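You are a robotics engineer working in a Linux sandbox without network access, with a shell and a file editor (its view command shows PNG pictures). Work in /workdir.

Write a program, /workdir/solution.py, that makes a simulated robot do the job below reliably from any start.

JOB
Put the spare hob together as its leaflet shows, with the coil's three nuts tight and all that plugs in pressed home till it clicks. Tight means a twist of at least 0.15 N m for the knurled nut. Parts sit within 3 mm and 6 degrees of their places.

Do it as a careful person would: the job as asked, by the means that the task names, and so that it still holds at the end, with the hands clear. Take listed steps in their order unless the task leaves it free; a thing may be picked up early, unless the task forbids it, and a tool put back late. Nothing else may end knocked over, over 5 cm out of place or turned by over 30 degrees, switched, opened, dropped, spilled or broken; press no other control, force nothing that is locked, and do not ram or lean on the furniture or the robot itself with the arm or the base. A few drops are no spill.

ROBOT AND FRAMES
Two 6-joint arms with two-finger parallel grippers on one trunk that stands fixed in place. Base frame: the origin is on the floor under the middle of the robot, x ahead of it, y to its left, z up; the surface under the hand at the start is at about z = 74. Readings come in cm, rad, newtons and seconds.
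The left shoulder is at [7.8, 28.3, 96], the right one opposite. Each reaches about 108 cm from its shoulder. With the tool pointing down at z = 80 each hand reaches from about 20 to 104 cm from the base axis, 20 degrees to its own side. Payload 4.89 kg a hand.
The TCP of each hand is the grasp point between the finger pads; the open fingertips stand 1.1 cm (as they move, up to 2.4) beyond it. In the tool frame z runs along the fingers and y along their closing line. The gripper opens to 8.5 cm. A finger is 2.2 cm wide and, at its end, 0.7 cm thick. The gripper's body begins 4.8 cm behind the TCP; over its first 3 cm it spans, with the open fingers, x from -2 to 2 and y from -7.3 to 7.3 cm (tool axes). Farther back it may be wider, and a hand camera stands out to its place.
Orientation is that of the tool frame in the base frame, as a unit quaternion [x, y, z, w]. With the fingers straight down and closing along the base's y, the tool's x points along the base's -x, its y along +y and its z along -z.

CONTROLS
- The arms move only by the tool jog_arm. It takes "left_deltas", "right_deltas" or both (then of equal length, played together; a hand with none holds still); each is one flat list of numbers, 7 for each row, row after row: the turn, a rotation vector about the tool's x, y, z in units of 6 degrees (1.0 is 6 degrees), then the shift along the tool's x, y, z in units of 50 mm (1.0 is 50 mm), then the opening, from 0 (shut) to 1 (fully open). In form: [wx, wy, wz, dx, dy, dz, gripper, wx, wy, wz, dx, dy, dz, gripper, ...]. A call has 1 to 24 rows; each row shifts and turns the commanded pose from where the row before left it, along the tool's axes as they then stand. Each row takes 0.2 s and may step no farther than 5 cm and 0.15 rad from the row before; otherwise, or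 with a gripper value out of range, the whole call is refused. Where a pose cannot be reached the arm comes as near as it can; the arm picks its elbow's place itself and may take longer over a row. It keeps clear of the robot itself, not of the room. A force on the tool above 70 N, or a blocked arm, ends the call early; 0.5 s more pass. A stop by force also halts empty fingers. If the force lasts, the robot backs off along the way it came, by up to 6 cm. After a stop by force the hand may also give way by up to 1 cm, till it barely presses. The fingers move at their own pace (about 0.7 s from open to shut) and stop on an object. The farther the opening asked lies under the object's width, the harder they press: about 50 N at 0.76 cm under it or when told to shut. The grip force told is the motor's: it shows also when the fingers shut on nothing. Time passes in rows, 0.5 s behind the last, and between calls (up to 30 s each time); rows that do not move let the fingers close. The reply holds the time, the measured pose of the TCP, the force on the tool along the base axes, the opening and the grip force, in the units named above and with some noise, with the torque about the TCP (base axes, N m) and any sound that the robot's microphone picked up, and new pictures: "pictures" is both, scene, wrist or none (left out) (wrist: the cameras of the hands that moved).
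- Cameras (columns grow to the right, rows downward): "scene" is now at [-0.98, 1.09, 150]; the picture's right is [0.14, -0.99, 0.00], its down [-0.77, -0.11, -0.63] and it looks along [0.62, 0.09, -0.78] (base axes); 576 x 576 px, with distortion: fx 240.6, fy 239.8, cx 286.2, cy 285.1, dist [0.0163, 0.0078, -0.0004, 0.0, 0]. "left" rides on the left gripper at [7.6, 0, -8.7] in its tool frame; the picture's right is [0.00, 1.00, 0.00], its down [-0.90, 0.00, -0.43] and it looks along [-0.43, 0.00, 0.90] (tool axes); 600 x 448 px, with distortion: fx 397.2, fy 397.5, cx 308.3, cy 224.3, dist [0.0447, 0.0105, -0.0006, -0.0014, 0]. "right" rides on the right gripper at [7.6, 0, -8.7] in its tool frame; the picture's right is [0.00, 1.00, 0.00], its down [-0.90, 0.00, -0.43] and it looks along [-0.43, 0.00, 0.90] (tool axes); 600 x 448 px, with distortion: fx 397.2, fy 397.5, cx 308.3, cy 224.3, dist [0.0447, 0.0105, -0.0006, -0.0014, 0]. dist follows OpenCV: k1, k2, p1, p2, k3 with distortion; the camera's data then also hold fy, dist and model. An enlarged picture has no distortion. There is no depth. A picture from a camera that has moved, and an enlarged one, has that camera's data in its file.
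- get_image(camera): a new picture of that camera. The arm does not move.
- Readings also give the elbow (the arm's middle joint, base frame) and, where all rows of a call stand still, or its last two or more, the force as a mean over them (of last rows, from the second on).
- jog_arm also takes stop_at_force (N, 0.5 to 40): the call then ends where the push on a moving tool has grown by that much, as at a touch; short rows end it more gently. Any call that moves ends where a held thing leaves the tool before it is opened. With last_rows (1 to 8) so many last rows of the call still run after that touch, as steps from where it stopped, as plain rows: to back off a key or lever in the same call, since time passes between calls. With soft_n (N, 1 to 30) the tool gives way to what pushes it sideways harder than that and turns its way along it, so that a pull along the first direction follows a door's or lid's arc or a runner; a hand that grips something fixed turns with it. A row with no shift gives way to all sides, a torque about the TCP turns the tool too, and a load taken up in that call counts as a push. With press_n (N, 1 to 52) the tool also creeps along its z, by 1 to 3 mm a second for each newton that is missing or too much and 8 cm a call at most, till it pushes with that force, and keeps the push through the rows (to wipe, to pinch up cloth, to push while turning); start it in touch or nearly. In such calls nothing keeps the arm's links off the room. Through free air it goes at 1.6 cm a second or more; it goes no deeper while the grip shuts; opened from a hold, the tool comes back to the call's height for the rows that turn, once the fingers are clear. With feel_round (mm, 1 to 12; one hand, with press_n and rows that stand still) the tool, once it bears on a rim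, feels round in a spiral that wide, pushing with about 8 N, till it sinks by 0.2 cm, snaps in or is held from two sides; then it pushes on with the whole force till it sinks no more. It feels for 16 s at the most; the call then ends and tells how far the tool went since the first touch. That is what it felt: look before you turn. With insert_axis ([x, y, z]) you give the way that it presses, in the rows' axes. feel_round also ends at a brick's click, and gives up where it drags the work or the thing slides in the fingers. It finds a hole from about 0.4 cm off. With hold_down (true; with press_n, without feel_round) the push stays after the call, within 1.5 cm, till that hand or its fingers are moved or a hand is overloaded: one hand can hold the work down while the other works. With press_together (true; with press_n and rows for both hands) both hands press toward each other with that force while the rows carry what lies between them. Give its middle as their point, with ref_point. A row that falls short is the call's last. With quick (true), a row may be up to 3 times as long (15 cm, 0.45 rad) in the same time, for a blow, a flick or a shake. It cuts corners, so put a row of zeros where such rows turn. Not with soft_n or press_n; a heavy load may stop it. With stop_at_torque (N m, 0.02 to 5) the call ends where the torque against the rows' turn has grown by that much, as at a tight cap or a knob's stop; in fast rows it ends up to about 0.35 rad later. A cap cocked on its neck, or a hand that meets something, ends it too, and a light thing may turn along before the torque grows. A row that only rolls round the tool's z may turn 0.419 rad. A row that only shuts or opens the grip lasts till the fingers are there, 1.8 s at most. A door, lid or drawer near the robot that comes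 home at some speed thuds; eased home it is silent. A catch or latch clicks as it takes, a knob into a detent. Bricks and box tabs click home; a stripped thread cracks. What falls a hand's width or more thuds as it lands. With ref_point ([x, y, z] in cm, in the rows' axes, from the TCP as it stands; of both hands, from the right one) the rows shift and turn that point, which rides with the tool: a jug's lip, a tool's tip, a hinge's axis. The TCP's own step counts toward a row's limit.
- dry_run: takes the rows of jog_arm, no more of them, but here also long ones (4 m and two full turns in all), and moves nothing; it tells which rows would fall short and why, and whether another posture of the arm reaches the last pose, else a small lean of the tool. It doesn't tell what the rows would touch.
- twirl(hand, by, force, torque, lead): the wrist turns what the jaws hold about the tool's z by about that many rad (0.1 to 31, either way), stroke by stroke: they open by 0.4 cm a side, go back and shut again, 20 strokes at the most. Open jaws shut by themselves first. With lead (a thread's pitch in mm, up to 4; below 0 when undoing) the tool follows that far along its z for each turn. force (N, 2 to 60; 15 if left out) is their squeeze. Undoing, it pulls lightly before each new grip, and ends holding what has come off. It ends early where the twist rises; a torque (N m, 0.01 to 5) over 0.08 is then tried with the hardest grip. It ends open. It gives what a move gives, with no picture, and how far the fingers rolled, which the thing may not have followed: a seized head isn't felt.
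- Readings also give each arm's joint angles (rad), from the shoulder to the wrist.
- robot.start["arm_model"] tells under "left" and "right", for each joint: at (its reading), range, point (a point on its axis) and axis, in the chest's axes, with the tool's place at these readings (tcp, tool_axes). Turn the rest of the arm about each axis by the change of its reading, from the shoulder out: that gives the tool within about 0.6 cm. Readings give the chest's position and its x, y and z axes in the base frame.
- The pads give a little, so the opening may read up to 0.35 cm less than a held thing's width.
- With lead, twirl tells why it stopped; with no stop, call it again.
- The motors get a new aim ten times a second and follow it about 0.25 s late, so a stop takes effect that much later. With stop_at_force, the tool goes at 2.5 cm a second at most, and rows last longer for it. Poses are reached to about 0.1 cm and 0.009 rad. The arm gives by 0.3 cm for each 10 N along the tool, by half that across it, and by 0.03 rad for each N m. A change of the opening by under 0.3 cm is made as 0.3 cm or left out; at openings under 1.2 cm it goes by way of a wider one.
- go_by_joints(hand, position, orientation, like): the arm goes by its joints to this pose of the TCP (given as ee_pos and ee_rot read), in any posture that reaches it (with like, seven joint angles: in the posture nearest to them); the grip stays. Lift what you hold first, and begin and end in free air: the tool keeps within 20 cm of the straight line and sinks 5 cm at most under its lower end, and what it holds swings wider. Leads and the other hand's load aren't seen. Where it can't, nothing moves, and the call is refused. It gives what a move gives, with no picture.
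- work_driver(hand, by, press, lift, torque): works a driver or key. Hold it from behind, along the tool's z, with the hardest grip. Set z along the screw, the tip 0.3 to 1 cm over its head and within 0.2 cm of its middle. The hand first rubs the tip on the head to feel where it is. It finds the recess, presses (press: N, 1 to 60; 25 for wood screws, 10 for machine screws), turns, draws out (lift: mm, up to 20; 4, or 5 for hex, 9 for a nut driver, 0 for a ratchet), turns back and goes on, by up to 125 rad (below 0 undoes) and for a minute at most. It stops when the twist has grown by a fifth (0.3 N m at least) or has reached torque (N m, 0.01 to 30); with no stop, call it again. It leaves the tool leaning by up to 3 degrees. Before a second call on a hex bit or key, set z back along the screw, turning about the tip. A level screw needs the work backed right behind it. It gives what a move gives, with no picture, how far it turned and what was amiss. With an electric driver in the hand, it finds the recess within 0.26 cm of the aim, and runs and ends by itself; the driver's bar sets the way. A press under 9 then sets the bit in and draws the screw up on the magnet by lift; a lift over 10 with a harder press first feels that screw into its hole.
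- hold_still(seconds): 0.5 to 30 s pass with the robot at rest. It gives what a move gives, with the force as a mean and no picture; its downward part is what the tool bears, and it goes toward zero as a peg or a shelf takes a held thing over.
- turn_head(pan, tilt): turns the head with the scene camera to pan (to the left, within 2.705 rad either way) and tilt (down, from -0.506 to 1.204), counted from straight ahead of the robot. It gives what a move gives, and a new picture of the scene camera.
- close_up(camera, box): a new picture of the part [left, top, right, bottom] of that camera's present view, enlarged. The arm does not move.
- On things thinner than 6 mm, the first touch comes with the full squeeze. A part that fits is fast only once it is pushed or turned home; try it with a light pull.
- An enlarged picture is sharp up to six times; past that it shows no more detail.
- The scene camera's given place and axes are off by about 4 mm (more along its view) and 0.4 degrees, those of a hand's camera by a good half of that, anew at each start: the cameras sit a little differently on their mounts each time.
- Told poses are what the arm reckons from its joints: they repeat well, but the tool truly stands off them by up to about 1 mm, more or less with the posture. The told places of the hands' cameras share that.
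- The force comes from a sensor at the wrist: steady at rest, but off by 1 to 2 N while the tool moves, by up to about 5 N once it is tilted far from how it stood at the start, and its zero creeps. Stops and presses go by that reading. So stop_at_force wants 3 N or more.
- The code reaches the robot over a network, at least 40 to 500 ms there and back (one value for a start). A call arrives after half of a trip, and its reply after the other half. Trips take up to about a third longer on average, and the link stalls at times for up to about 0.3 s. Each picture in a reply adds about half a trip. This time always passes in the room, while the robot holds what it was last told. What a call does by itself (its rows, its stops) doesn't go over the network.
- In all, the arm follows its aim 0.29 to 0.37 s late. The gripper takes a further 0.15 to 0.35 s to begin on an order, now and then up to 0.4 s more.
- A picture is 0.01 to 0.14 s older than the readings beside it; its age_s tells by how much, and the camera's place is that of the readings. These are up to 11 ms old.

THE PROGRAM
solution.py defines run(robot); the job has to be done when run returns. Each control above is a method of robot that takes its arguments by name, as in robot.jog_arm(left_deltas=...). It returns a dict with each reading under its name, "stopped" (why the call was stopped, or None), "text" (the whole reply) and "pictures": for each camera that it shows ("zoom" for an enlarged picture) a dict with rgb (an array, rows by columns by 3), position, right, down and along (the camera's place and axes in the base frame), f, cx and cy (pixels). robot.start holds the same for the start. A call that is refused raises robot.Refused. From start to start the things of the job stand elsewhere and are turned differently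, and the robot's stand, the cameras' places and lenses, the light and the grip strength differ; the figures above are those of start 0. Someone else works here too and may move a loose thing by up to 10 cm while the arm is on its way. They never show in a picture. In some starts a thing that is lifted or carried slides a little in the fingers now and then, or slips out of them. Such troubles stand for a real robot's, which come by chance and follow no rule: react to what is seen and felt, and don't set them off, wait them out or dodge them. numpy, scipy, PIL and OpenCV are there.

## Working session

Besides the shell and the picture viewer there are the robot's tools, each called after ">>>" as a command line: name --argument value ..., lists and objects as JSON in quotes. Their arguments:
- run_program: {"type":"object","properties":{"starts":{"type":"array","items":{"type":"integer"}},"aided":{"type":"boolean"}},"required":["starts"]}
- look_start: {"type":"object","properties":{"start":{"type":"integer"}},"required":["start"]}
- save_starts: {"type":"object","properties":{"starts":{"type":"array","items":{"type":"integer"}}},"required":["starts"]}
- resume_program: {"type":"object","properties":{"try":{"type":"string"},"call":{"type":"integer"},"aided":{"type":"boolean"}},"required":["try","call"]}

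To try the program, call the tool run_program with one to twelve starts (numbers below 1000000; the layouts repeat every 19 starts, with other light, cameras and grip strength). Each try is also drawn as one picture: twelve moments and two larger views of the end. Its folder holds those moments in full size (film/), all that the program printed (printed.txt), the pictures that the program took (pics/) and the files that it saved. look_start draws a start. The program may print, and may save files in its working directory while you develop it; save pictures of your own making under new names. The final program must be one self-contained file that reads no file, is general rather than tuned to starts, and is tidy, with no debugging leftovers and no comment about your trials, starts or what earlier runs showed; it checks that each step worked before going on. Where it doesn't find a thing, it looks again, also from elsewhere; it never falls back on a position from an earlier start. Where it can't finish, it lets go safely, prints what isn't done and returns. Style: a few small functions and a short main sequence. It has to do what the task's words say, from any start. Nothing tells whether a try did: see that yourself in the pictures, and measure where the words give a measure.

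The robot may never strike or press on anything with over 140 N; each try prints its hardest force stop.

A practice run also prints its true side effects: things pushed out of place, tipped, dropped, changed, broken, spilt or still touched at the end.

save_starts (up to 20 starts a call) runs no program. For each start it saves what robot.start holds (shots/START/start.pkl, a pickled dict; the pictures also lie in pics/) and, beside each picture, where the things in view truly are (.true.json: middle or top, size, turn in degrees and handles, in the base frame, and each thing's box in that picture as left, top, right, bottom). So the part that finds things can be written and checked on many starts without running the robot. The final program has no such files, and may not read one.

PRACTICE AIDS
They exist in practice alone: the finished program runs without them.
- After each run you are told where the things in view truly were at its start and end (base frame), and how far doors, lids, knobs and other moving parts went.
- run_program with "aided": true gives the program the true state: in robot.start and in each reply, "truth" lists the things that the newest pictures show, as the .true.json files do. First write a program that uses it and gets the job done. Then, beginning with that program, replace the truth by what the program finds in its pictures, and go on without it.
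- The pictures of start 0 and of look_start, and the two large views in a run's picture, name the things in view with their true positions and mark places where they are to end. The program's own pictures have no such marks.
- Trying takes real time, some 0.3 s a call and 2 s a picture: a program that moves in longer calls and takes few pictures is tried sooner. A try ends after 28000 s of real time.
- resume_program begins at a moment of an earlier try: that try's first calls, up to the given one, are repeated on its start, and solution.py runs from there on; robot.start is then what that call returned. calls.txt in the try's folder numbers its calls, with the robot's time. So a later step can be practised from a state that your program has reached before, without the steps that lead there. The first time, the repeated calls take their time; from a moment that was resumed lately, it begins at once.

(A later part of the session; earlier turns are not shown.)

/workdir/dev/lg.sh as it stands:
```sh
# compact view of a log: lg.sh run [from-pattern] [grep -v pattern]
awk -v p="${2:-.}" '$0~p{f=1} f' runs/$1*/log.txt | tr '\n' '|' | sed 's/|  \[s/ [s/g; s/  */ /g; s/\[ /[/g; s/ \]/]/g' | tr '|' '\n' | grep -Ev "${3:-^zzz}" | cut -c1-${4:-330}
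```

```bash
cd /workdir; bash dev/lg.sh 026_start43 "state 8" '^zzz' 220 | head -48; echo; bash dev/lg.sh 026_start44 "state 8" '^(HUNT |TRUTH|novel|spotted|holes|base|sight|grip|pushed)' 180 | head -60
```

```text
== state 8 at call 167
real 272 cpu 101
MOVE left fuse in its cradle 2 0.35 [55.66 48.08 74.76] [64. 13.19]
sight fuse in its cradle 0.86 [0.01 -0.05] -0.26 [s001]
grip 0.02 0.65 0.64 44.50
gripped 0.85 [-0.05 -0.01] 0.00 [s002]
held 0.68 0.25 [-0.06 0.02 -0.23] [0. -0.76 0.] [s003]
base 0.88 [0.1 0.11 0.01] [-0.11 0.07 0.16] [s004]
aim [-0.03 0.01] [0.02 0.01 0.2]
OFFSET 0.33
lowered 0.62 [0.2, 1.1, 0.9] True
pushed 12 79.20 False
pushed 24 79.03 False
depth [-0.06 0.02 0.41] [-0.14, -0.02, 0.03]
rubbed 18 78.96 False
rubbed 30 78.95 False
felt [-0.02 -0.11 0.33]
lowered 0.33 [0.1, 0.7, 1.1] True
pushed 12 78.94 False
pushed 24 78.94 False
pushed 38 78.94 False
pushed 50 78.94 False
depth [0.02 0. 0.32] [-0.25, 0.07, 0.05]
held 0.95 0.48 [-0.27 -0.12 0.27] [0. 2.69 0.] [s005]
base 0.88 [0.07 0.06 0.03] [-0.11 0.07 -0.42] [s006]
aim [0.02 0.05] [0.01 0. -0.04]
OFFSET 0.33
lowered 0.05 [0.8, 1.8, 2.0] False
pushed 12 79.05 False
pushed 24 79.05 False
depth [0.04 -0.01 0.04] [-0.19, 0.07, 0.01]
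rubbed 18 78.97 False
rubbed 30 78.96 False
felt [0.04 -0.04 -0.05]
lowered -0.04 [4.4, 1.0, 0.6] False
pushed 12 78.97 False
pushed 24 78.96 False
pushed 38 78.96 False
pushed 50 78.95 False
depth [0.03 0.01 -0.06] [-0.2, 0.02, 0.02]
seated False -0.06
base 0.88 [0.01 -0.12 0.02] [-0.07 0.04 0.13] [s007]
review 0.87 [-0.01 -0.17] -0.02 [s008]
base 0.92 [-0.15 0.14 -0.] [0.22 0.05 -0.02] [s009]
tips 0.32
pushed 12 79.55 False
pushed 24 79.53 False
pushed 38 79.53 False

== state 8 at call 193
real 323 cpu 126
MOVE left cover 1 0.60 [82.49 43.73 80.65] [84. 40.]
 #239 jog_arm stopped in row 7 (left hand): the held thing left the tool; the commanded pose is now the measured one
TROUBLE something slipped out of the left hand [84.17 32.69 88.38]
HUNTED 2 [(79.1, 40.7, 80.6, [0.0, 0.0, 1.0], 0.87)]
MOVE left cover 1 0.60 [79.11 40.66 80.65] [84. 40.]
put 0.41 [0.3, 0.5, -2.8]
MOVE left fuse in its cradle 2 0.35 [65.7 47.85 74.76] [74. 13.29]
held 0.86 0.15 [0.11 -0.01 -0.09] [0. 0.22 0.] [s007]
aim [0.01 -0.02] [0. 0. 0.07]
OFFSET 0.33
lowered 0.43 [0.2, -0.7, 2.3] True
depth [-0. -0.05 0.28] [0.0, 0.01, 0.01]
rubbed 18 78.95 False
rubbed 30 78.93 False
felt [-0. -0.03 0.16]
lowered 0.16 [-0.5, -0.7, 1.0] False
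depth [-0.01 -0.01 0.15] [-0.01, 0.06, 0.03]
seated False 0.15
review 0.69 [0.01 -0.04] -0.31 [s010]
tips 0.37
TROUBLE the fuse does not sit right [73.86 13.41 84.06] [s012] [s013] [s014]
best 0.71 [66.95 13.29 75.1] 1.00 [s015] [s016] [s017] [s018] [s019] [s020]
HUNTED 13 [(66.9, 13.3, 75.1, [0.0, -0.0, 1.0], 0.9)]
MOVE left fuse 1 0.35 [66.95 13.29 75.1] [48. 8.]
rival 0.70 1.00 1.00
put -0.07 [0.5, 0.3, 1.7]
MOVE left fuse 2 0.35 [48. 8. 74.32] [73.92 13.32]
rival 0.56 1.00 1.00
held 0.48 0.12 [0.01 -0.12 -0.02] [-0. -0.2 -0.] [s025]
aim [-0.01 0.06] [0.01 0.11 0.05]
OFFSET 0.33
lowered 0.65 [0.7, 1.5, -1.2] True
depth [0.06 -0.08 0.67] [-0.35, -0.06, 0.0]
 #367 jog_arm stopped in row 1 (left hand): the held thing left the tool; the commanded pose is now the measured one
TROUBLE something slipped out of the left hand [73.87 13.86 79.66] [s027] [s028] [s029]
best 0.73 [67.13 13.26 75.06] 1.00 [s030] [s031] [s032] [s033] [s034] [s035]
HUNTED 13 [(67.1, 13.3, 75.1, [0.0, 0.0, 1.0], 0.9)]
MOVE left fuse 1 0.35 [67.13 13.26 75.06] [48. 8.]
rival 0.43 1.00 1.00
TROUBLE the fuse is not where it was [64.44 13.36 81.79] [s037] [s038] [s039]
best 0.70 [67.12 13.32 75.12] 1.00 [s040] [s041] [s042] [s043] [s044] [s045]
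HUNTED 13 [(67.1, 13.3, 75.1, [0.0, -0.0, 1.0], 0.9)]
MOVE right fuse 1 0.35 [67.12 13.32 75.12] [48. 8.]
rival 0.66 1.00 1.00
put 0.05 [0.8, -1.9, 0.5]
MOVE left fuse 2 0.35 [48. 8. 74.32] [74.08 13.28]
rival 0.59 1.00 1.00
held 0.74 0.19 [0.08 0. -0.17] [-0. 0.07 0.] [s050]
aim [-0.04 -0.] [0.2 -0.11 -0.25]
OFFSET 0.33
lowered 0.65 [-0.5, 1.4, -0.1] True
depth [0.05 -0.03 0.61] [-0.34, 0.02, -0.02]
rubbed 18 79.50 False
rubbed 30 79.38 False
felt [-0.04 -0.08 0.34]
lowered 0.00 [-1.0, 0.9, -6.8] False
depth [0.08 -0.08 -0.2] [-0.33, 0.06, -0.04]
seated False -0.20
```

```bash
cd /workdir && wc -l src/*.py && cat src/60_work.py
```

```text
  203 src/10_geometry.py
  172 src/20_vision.py
  172 src/30_hand.py
  202 src/35_kinds.py
  297 src/40_room.py
  168 src/50_plan.py
  508 src/60_work.py
   13 src/70_main.py
 1735 total


# ---------------------------------------------------------------- moving things

LIFTS = sorted(itertools.product((0, 2, 4, 7, 10, 14, 20), repeat=2), key=lambda pair: sum(pair) + max(pair))
LOOKOUTS = {-1: [(45, -35, 0, 0), (60, -35, 0, 12), (72, -35, 0, 25), (72, -8, 0, 25), (60, -8, 0, 12), (45, -8, 0, 0)],
            1: [(45, 20, 0, 0), (60, 20, 0, 12), (72, 20, 0, 25), (50, 24, 90, 35)]}
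SLIDES = np.array([0, 0.3, 0.6, 0.9])


def in_hand(kind):
    """The slack of a held thing's pose, in the tool's axes."""
    return np.array([0.15, 0.05, 0.3, 1.5 * (kind in LARGE), 4, kind in LARGE])


def log(*words):
    pass


def shot(name, view, *things):
    pass


class Worker:
    """Both hands and what they know of the room."""

    def __init__(self, robot):
        self.hands = [Hand(robot, "left", 1), Hand(robot, "right", -1)]
        self.room = Room()
        self.base = self.load = self.first_seen = None

    # ------------------------------------------------------------ getting about

    def free_ways(self, hand, target, margin):
        """The corners of ways on which a hand, and what it holds, keep a margin from everything."""
        points = hand_points(round(hand.opening, 1), 0, margin)
        if self.load:
            points = np.vstack([points, apply(inv(self.load.grip), self.load.thing.kind.shape.skin)])
        heights = cv2.dilate(np.float32(self.room.heights([self.load.thing] if self.load else [])), disc(3 * margin)) + 0.7
        for via, (first, last) in itertools.product(([], [flat(58, 10 * hand.sign, 95) @ DOWN]), LIFTS):
            corners = [shift(z=first) @ hand.pose, *via, shift(z=last) @ target]
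            if all(clear(heights, hand, pose, points, 0) for start, end in zip(corners, corners[1:])
                   for pose in hand.way(start, end, 1.0)):
                yield corners[first == 0:] + [target] * (last > 0)

    def travel(self, hand, target):
        """Take a hand to a pose, over whatever is in the way."""
        corners = next((way for margin in (0.9, 0.1) for way in self.free_ways(hand, target, margin)), None)
        if corners is None:
            raise Trouble(f"there is no free way for the {hand.side} hand")
        stopped = hand.move(*corners, stride=2.5 if self.load else 4.0)
        if stopped or norm(hand.pose[:3, 3] - target[:3, 3]) > 1:
            raise Trouble(f"the {hand.side} hand was held up on its way ({stopped})")

    def park(self, hand):
        if hand.pose[2, 3] < 96:
            self.travel(hand, PARKS[hand.sign])
        elif norm(hand.pose[:3, 3] - PARKS[hand.sign][:3, 3]) > 2:
            hand.move(PARKS[hand.sign])

    def use(self, hand):
        """Get the other hand out of the way."""
        self.park(self.hands[hand is self.hands[0]])

    def lower(self, hand, target, force):
        """Go straight to a pose, slowly at the end, unless something is in the way. Returns how far short it ended."""
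        near = shift(z=0.8) @ target
        if hand.pose[2, 3] < near[2, 3] + 0.3 or not hand.move(near, stride=0.5, stop_at_force=force):
            hand.move(target, stride=0.2, stop_at_force=force)
        return hand.pose[2, 3] - target[2, 3]

    # ------------------------------------------------------------ looking

    def survey(self, offset=0, wanted=None):
        """Look over the table from above, all of it or until a wanted kind has turned up."""
        for hand in self.hands[::-1]:
            self.use(hand)
            self.park(hand)
            hand.opening = WIDE
            along_wall = [(55, None, -90, 0), (78, None, -90, 0)] * (hand.sign > 0)
            for x, y, yaw, slant in LOOKOUTS[hand.sign] + along_wall:
                hand.move(eyeing([x - abs(offset), y + offset if y else self.room.wall - 12, 112], 0, yaw, slant))
                self.room.inspect(hand)
                if wanted and not self.room.lacks(wanted):
                    return

    def go_round(self, point, kind):
        """Bring a camera to three sides of a point in turn. Gives the hand that carries it each time."""
        heights, points = self.room.heights(), hand_points(WIDE, 0.2, 1.5)
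        for side in (0, 100, -100):
            poses = [(hand, eyeing([*point[:2], self.room.level + 1], 26 + 0.7 * kind.shape.radius, yaw, slant))
                     for yaw in (side, side / 2 + 15) for slant in (20, 10, 35, 45) for hand in self.hands]
            hand, pose = next((entry for entry in poses if clear(heights, *entry, points)), (None, None))
            if hand:
                self.use(hand)
                hand.opening = WIDE
                self.travel(hand, pose)
                yield hand

    def look_round(self, kind, point):
        """Look for a thing that has been moved on the table."""
        for hand in self.go_round(point, kind):
            self.room.inspect(hand)
            if not self.room.lacks(kind):
                return

    def look_at_base(self, hand, *close):
        """A picture and enlarged parts of it, with the camera's place set right by how the base is seen."""
        views = [hand.look(), *map(hand.look, close)]
        pose, score = fit(views[:1], self.room.hob().shape, self.base.pose, np.array([1, 1, 0.3, 0.4, 0.4, 3]))
        for view in views * (score > 0.5):
            view.pose = self.base.pose @ inv(pose) @ view.pose
        return views

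    def look_on_base(self, kind, carried, point, reach):
        """Take a dropped thing in if it is seen near a point of the base."""
        corners = np.r_[point[:2], self.room.level + 3] + CUBE * np.r_[[reach + kind.shape.radius] * 2, 1.5]
        pairs = [self.look_at_base(hand, corners) for hand in self.go_round(point, kind)]
        for view in itertools.chain(*pairs):
            view.screens += self.room.screens(point)
        log("HUNT", kind.name, point, reach)
        things = self.room.spot([close for _, close in pairs], kind, carried, point, reach) if len(pairs) > 1 else []
        tinted = [(wide, colour_masks(wide)[1]) for wide, _ in pairs]
        for thing in things:
            thing.score = sorted(copy.copy(thing).weigh(*seen).score for seen in tinted)[len(tinted) // 2]
        thing = max(things, key=lambda thing: thing.score, default=Thing(kind, carried, 0))
        log("best", thing.score, thing.middle, thing.pose[2, 2])
        for view in itertools.chain(*pairs):
            shot("hunt", view, thing, Thing(kind, carried))
        if thing.score > 0.55:
            self.room.things = [other for other in self.room.things if other.kind is not kind or other.score > SURE]
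            self.room.things.append(Thing(kind, thing.pose, 0.9))

    def hunt(self, kind, carried):
        """Look for a dropped thing: round where it fell, where something new shows on the base, then everywhere."""
        point, room = apply(carried, kind.shape.middle), self.room
        near_base = norm((point - self.base.middle)[:2]) < 22 + kind.shape.radius
        room.dropped.add(kind)
        self.look_round(kind, point)
        if room.lacks(kind) and near_base and kind not in LARGE:
            views = [self.look_at_base(hand)[0] for hand in self.go_round(self.base.middle, BASE)]
            for view in views:
                shot("novel", view, Thing(kind, carried))
            for place in room.novelties(views, self.base) if views else ():
                if room.lacks(kind):
                    self.look_on_base(kind, carried, place, 1 + kind.shape.radius / 2)
        if room.lacks(kind, 0.68) and kind not in LARGE:
            self.survey(0, kind)
        if room.lacks(kind, 0.68 + 0.07 * (kind in LARGE)) and near_base:
            self.look_on_base(kind, carried, point, 6)

    def find(self, kind):
        """The loose thing of a kind that is known best."""
        kind = CRADLE if kind is FUSE and not self.room.counts[FUSE] else kind
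        for offset, least in ((6, 0.68), (-6, 0.68), (None, 0.62)):
            found = [thing for thing in self.room.things if thing.kind is kind and thing.seat is None and thing.score > least]
            if found:
                return max(found, key=lambda thing: thing.score)
            if offset:
                self.survey(offset, kind)
        raise Trouble(f"the {kind.name} is nowhere to be seen")

    def strays(self):
        """The loose things that lie on the base."""
        return [thing for thing in self.room.things
                if thing.seat is None and thing is not self.base and self.base.covers(thing.middle)]

    def close_look(self, hand, thing, margin=0.0):
        """An enlarged picture of a thing, with its neighbours noted as what may hide it."""
        points = np.vstack(thing.hulls())
        view = hand.look(np.vstack([points + margin * corner for corner in CUBE]))
        view.screens += self.room.screens(thing.middle, [thing])
        return view

    def sight(self, hand, thing):
        """Look again at a thing under the hand. Returns whether it lies as it was thought to."""
        view, kind = self.close_look(hand, thing, 0.5), thing.kind
        turned = [nudged(thing.pose, np.r_[np.zeros(5), yaw]) for yaw in range(-12, 13, 4)]
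        coarse, _ = search([view], kind.shape, turned, 1.2)[0]
        pose, score = max((fit([view], kind.shape, start) for start in (thing.pose, coarse)), key=score_of)
        log("sight", kind.name, score, (pose - thing.pose)[:2, 3], wrapped(yaw_of(pose) - yaw_of(thing.pose)))
        shot("sight", view, Thing(kind, pose))
        if kind in self.room.dropped and kind not in LARGE:
            level = self.room.level + BOARD * (thing in self.strays())
            other, rival = locate([view], kind, [shift(z=level) @ rest for rest in kind.rests()], thing.middle, 1.0)
            log("rival", rival, other[2, 2], pose[2, 2])
            if rival > max(score + 0.06, 0.55) and not (kind in HOLES and abs(other[2, :3] @ pose[2, :3]) > 0.99):
                thing.pose = other
                return False
        if score < (0.48 if kind is COVER else 0.55):
            raise Trouble(f"the {kind.name} is not where it was")
        flipped = kind in HOLES and wrong_way_up(view, kind, pose)
        thing.score = max(thing.score, score)
        thing.pose = pose @ shift(*2 * kind.shape.middle) @ turn(X * 180) if flipped else pose
        return not flipped

    def sight_grip(self, move):
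        """Note how a thing sits between the fingers while it still rests where it was, and how that looks."""
        hand, thing = move.hand, move.thing
        view = self.close_look(hand, thing, 0.5)
        pose, score = fit([view], thing.kind.shape, thing.pose, ON_TABLE * [1, 1, 0, 0, 0, thing.kind in LARGE])
        log("gripped", score, (pose - thing.pose)[:2, 3], wrapped(yaw_of(pose) - yaw_of(thing.pose)))
        shot("gripped", view, Thing(thing.kind, pose))
        thing.pose = pose if score > 0.5 else thing.pose
        self.load = move._replace(grip=inv(thing.pose) @ hand.pose)
        self.first_seen, _ = fit([view.within(hand.pose)], thing.kind.shape, inv(self.load.grip), in_hand(thing.kind))

    def sight_load(self):
        """See whether the held thing has slid or sagged between the fingers, and allow for it."""
        hand, kind, before = self.load.hand, self.load.thing.kind, self.first_seen
        points = apply(hand.pose @ before, kind.shape.skin)
        view = hand.look(np.vstack([points + 0.5 * corner - 0.5 * Z for corner in CUBE])).within(hand.pose)
        fits = [fit([view], kind.shape, shift(*-slide * hand.pose[2, :3]) @ before, in_hand(kind)) for slide in SLIDES]
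        seen, score = fits[np.argmax(np.array([score for _, score in fits]) - 0.1 * SLIDES)]
        change = norm(apply(seen, kind.shape.skin) - apply(before, kind.shape.skin), axis=1).max()
        log("held", score, change, (seen - before)[:3, 3], turn_of(seen @ inv(before)))
        shot("held", view, Thing(kind, seen))
        if score < 0.45:
            raise Trouble(f"the {kind.name} has twisted in the fingers")
        if change > 0.24:
            self.load, self.first_seen = self.load._replace(grip=self.load.grip @ before @ inv(seen)), seen

    def sight_base(self, hand, seat):
        """Find the base, with all that is on it, so that a seat on it is placed as this hand sees it from here."""
        view, base, hob = hand.look(), self.base, self.room.hob()
        if self.load:
            view.screens += [(hand.pose @ inv(self.load.grip), self.load.thing.kind.shape.solids)]
        slack = np.array([1, 1, 0.15, 0.4, 0.4, 5])
        pose, score = fit([view], hob.shape, base.pose, slack)
        if score < 0.55:
            moved, _ = locate([view], hob, [shift(z=self.room.level)], base.middle, 12)
            pose, score = max((pose, score), fit([view], hob.shape, moved, slack), key=score_of)
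        log("base", score, (pose - base.pose)[:3, 3], turn_of(pose @ inv(base.pose)))
        shot("base", view, Thing(hob, pose))
        if score < 0.45:
            raise Trouble("the base is not where it was")
        spot = view.ground(view.project(apply(pose, seat[:3, 3])), self.room.level + seat[2, 3])
        base.pose = flat(*spot, yaw_of(pose)) @ shift(*-seat[:3, 3])
        for thing in self.room.things:
            thing.pose = thing.pose if thing.seat is None else base.pose @ thing.seat

    def in_place(self, hand, thing):
        """Whether a part that has just been let go is seen in its seat."""
        hand.grip(WIDE)
        self.sight_base(hand, thing.seat)
        view = self.close_look(hand, thing)
        pose, score = fit([view], thing.kind.shape, thing.pose)
        log("review", score, (pose - thing.pose)[:2, 3], wrapped(yaw_of(pose) - yaw_of(thing.pose)))
        shot("review", view, Thing(thing.kind, pose))
        return score > 0.55 and norm((pose - thing.pose)[:2, 3]) < 0.3

    # ------------------------------------------------------------ handling

    def check_grip(self, move):
        if not -0.4 < move.hand.gap - move.width < 0.3:
            raise Slip(f"the hand does not hold the {move.thing.kind.name}")

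    def take(self, move):
        hand, thing = move.hand, move.thing
        hand.settle(shift(z=3) @ thing.pose @ move.grip)
        short = self.lower(hand, thing.pose @ move.grip, 6)
        if short > 0.25:
            raise Trouble(f"the fingers met something at the {thing.kind.name}")
        if move.play:
            hand.grip(move.width - (0.25 if thing.kind in (CRADLE, FUSE) else 0.8))
            log("grip", short, hand.gap, move.width, hand.reading("gripper_force"))
            self.check_grip(move)

    def let_go(self, move):
        move.hand.grip(move.width + 2 * max(move.play, 0.25))
        move.hand.move(shift(z=4) @ move.hand.pose, stride=1.5)
        self.load = None

    def drag(self, move):
        """Slide a thing over the table, with the side that is gripped just clear of it."""
        hand, thing, up = move.hand, move.thing, shift(z=0.3 * (move.play > 0))
        hand.move(up @ hand.pose)
        hand.jog([up @ pose @ move.grip for pose in dragged_through(thing.pose, move.target)], stop_at_force=25)
        hand.move(inv(up) @ hand.pose)
        reached = hand.pose @ inv(move.grip)
        thing.pose = flat(*reached[:2, 3], self.room.level, yaw_of(reached))
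        self.let_go(move)

    def carry(self, target):
        """Bring the load to just over a pose. Returns how high over it the load is clear of everything."""
        hand, thing = self.load.hand, self.load.thing
        under = apply(target, thing.kind.shape.skin)
        rise = (cv2.dilate(np.float32(self.room.heights([thing])), disc(2))[cells_of(under)] - under[:, 2]).max()
        self.travel(hand, shift(z=rise + 1.2) @ target @ self.load.grip)
        self.check_grip(self.load)
        return rise

    def put_down(self, target):
        self.carry(target)
        move = self.load
        log("put", self.lower(move.hand, shift(z=-0.4) @ target @ move.grip, 4), move.hand.reading("force"))
        move.thing.pose = target
        self.let_go(move)

    def put_back(self):
        """Put the load where it came from, or on a free spot if that was on the base."""
        hand, thing, grip, width = self.load[:4]
        planner = Planner(self.room, self.hands, thing)
        spots = [pose for rest in thing.kind.rests() if thing in self.strays() for pose in planner.spots(rest)
                 if (pose @ grip)[2, 2] < -0.47 and planner.fits(hand, pose @ grip, width, LEEWAYS[2])]
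        self.put_down([*spots, thing.pose][0])

    def push(self, hand, force):
        """Push down with a force, and ease off again. A hard push starts from the arm's own springing."""
        way = hand.give()
        if force > 40:
            hand.move(shift(*12 * way) @ hand.pose, stride=0.2)
        if not hand.move(shift(*(16 + 1.2 * force) * way) @ hand.pose, stride=0.2, stop_at_force=min(force, 38)):
            hand.move(shift(*-(16 + 1.2 * force + 12 * (force > 40)) * way) @ hand.pose, stride=0.5)

    def press_home(self, hand, most=50):
        """Push harder and harder until something clicks. Returns whether it did."""
        for force in (12, 24, 38, 50):
            if force <= most and not hand.clicked:
                self.push(hand, force)
                log("pushed", force, hand.pose[2, 3], hand.clicked)
        return hand.clicked

    def rub(self, hand, force, steps):
        """Bear down on the load and move it about by some small steps, given in its own axes."""
        start, grip = hand.pose, self.load.grip
        borne = shift(*force * hand.give()) @ start @ inv(grip)
        hand.move(*(borne @ step @ grip for step in (UPRIGHT, *steps, UPRIGHT)), start, stride=0.2)

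    def feel(self, hand, kind):
        """Feel round for the way in. The fuse is rubbed along its clips instead."""
        if kind is not FUSE:
            hand.jog([hand.pose] * 2, press_n=8, feel_round=3, insert_axis=(-hand.pose[2, :3]).tolist())
        for force in (18, 30):
            if kind is FUSE and not hand.clicked:
                self.rub(hand, force, [shift(0.5), shift(-0.5)])
                log("rubbed", force, hand.pose[2, 3], hand.clicked)

    def thread(self, hand, kind, tool):
        """Lower the load onto its pegs or pins, feeling round for them if need be. Returns whether they went in."""
        for feeling in (False, True):
            if feeling:
                self.feel(hand, kind)
                log("felt", (hand.pose - tool)[:3, 3])
                tool = shift(*(hand.pose - tool)[:2, 3]) @ tool
            short = self.lower(hand, tool, 5)
            log("lowered", short, hand.reading("force"), bool(hand.reply["stopped"]))
            if kind in CLICKING and short < 1:
                self.press_home(hand, 50 if feeling else 24 if kind is FUSE else 38)
            else:
                self.push(hand, 5 if kind is NUT else 9)
            log("depth", (hand.pose - tool)[:3, 3], hand.reading("torque"))
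            if hand.clicked or hand.pose[2, 3] < tool[2, 3] + 0.28 and (feeling or kind not in CLICKING):
                return True
        return False

    def press_on(self, thing):
        """Press a part home with the shut fingertips."""
        hand = self.hands[0]
        tool = min((thing.pose @ tips @ shift(z=-fingertip(0)) for tips, _, _ in holds(CLICKING[thing.kind], 0, ACROSS)),
                   key=lambda pose: abs(wrapped(yaw_of(pose) + 30)))
        self.use(hand)
        hand.grip(0)
        self.travel(hand, shift(z=4) @ tool)
        self.sight_base(hand, thing.seat)
        tool = shift(*(apply(thing.pose, CLICKING[thing.kind]) - tool[:3, 3])[:2]) @ tool
        hand.settle(shift(z=1.5) @ tool)
        log("tips", self.lower(hand, tool, 5))
        hand.clicked = False
        clicked = self.press_home(hand)
        hand.move(shift(z=5) @ tool, stride=1.5)
        return clicked

    def tighten(self, hand, tool):
        """Run a nut down its post. Returns whether it is tight."""
        for height in (0.3, 0.1, 0.1, 0.1, 0.1, 0.1):
            stopped = hand.order("twirl", hand=hand.side, by=16, lead=1.0, torque=0.25)
            log("twirl", hand.pose[2, 3] - tool[2, 3], hand.reading("force"), hand.gap)
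            if stopped:
                return "twist" in stopped
            hand.opening = hand.gap
            hand.move(shift(z=tool[2, 3] + height - hand.pose[2, 3]) @ hand.pose, stride=0.2, stop_at_force=5)
        return False

    def set_on(self, seat):
        """Bring the load over its seat and lower it onto what is to hold it. Returns the tool pose in which it is home."""
        hand, kind = self.load.hand, self.load.thing.kind
        lookout = shift(-13 * (kind is COVER)) @ seat
        hand.clicked = False
        for _ in range(4):
            rise = self.carry(self.base.pose @ lookout)
            self.sight_load()
            self.sight_base(hand, seat)
            tool = self.base.pose @ seat @ self.load.grip
            if norm((hand.pose - self.base.pose @ lookout @ self.load.grip)[:2, 3]) < 1.5:
                if kind is COVER:
                    hand.move(shift(z=rise + 1.2) @ tool, stride=2.0)
                    self.lower(hand, shift(z=2.4) @ tool, 5)
                hand.settle(shift(z=2.3 if kind is COVER else rise + 0.5) @ tool)
                log("aim", (hand.pose - tool)[:2, 3], turn_of(hand.pose @ inv(tool)))
                if self.thread(hand, kind, shift(z=0.6 * (kind is NUT)) @ tool):
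                    return tool
                hand.move(shift(z=rise + 1.2) @ tool, stride=1.0)
        raise Trouble(f"the {kind.name} does not go on")

    def seat(self, target):
        """Put the load on the base, make it fast and check that it is."""
        move, seat = self.load, inv(self.base.pose) @ target
        hand, thing, tool = move.hand, move.thing, self.set_on(seat)
        fast = self.tighten(hand, tool) if thing.kind is NUT else hand.clicked
        log("seated", fast, hand.pose[2, 3] - tool[2, 3])
        thing.pose = self.base.pose @ seat
        thing.settle(seat)
        self.let_go(move)
        if not fast and (thing.kind is NUT or not self.in_place(hand, thing)
                         or thing.kind in CLICKING and not self.press_on(thing)):
            raise Trouble(f"the {thing.kind.name} does not sit right")

    def perform(self, move):
        """Make one move. Returns whether it was made: it is not when a closer look calls for another plan."""
        hand, thing = move.hand, move.thing
        log("MOVE", hand.side, thing.kind.name, move.use, move.play, thing.middle, move.target[:2, 3])
        self.use(hand)
        hand.opening = min(move.width + 2 * move.play, WIDE)
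        self.travel(hand, hover(thing.pose @ move.grip))
        if not self.sight(hand, thing):
            return False
        self.take(move)
        if move.use == DRAG:
            self.drag(move)
            return True
        if thing.kind is CRADLE:
            self.room.things.append(Thing(CRADLE, thing.pose))
            thing.kind, self.room.counts[FUSE] = FUSE, 1
        self.sight_grip(move)
        hand.move(shift(z=1.5) @ hand.pose, stride=0.5)
        (self.seat if move.use == SEAT else self.put_down)(move.target)
        return True

    def recover(self, move, trouble):
        """Put back what is still held, or else look for the thing anew."""
        hand, thing = move.hand, move.thing
        self.room.shunned.append(thing.pose @ move.grip)
        if self.load and not isinstance(trouble, Slip):
            with contextlib.suppress(Slip):
                return self.put_back()
        astray = self.load or thing.seat is not None or thing in self.strays()
        pose = hand.pose @ inv(self.load.grip) if self.load else thing.pose
        self.let_go(move)
        self.room.things.remove(thing)
        if not astray:
            self.look_round(thing.kind, thing.middle)
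        if thing.kind is not BASE and (astray or self.room.lacks(thing.kind, 0.68)):
            self.hunt(thing.kind, pose)

    def attempt(self, move):
        """Make a move, or else recover from what went wrong in it. Returns whether it was made."""
        try:
            return self.perform(move)
        except Trouble as trouble:
            print(f"Trying again: {trouble}.")
            log("TROUBLE", trouble, move.hand.pose[:3, 3])
            self.recover(move, trouble)
            return False

    def prepare(self):
        """Find the things, and pull the base within reach."""
        for hand in self.hands:
            log("calibrated", hand.calibrate())
        self.survey()
        log("room", [(t.kind.name, *t.middle[:2].round().tolist(), round(float(t.score), 2)) for t in self.room.things])
        for _ in range(8):
            self.base = self.find(BASE)
            if beyond_reach(self.base.pose) < 0.3:
                return self.base.settle(UPRIGHT)
            self.attempt(plan(self.room, self.hands, self.base, nearer(self.base, self.find(COVER)), False))
        raise Trouble("the base would not come within reach")

    def install(self, step):
        """Do one step of the leaflet. What has fallen on the base is taken off it first."""
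        kind, self.room.shunned = step[0], []
        for _ in range(14):
            thing, goals = next(iter(self.strays()), None) or self.find(kind), seats(self.base.pose, step)
            if thing.kind is not kind and thing.kind is not CRADLE:
                move = plan(self.room, self.hands, thing, Planner(self.room, self.hands, thing).spots(UPRIGHT), False)
            elif kind not in (*CLICKING, NUT) and any(map(thing.sits_in, goals)):
                return thing.settle(inv(self.base.pose) @ next(filter(thing.sits_in, goals)))
            else:
                move = plan(self.room, self.hands, thing, goals, True)
            if self.attempt(move) and move.use == SEAT:
                return
        raise Trouble(f"the {kind.name} would not go to its place")

    def retire(self):
        """Put down what is held, where it came from or else where it is, and take both hands away."""
        with contextlib.suppress(Trouble):
            if self.load:
                self.put_back()
        with contextlib.suppress(Trouble):
            if self.load:
                self.lower(self.load.hand, shift(z=self.room.level - self.load.hand.pose[2, 3]) @ self.load.hand.pose, 4)
                self.let_go(self.load)
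        self.load = None
        for hand in sorted(self.hands, key=lambda hand: hand.pose[2, 3]):
            try:
                self.park(hand)
            except Trouble:
                hand.move(shift(z=12) @ hand.pose, stop_at_force=15)
```

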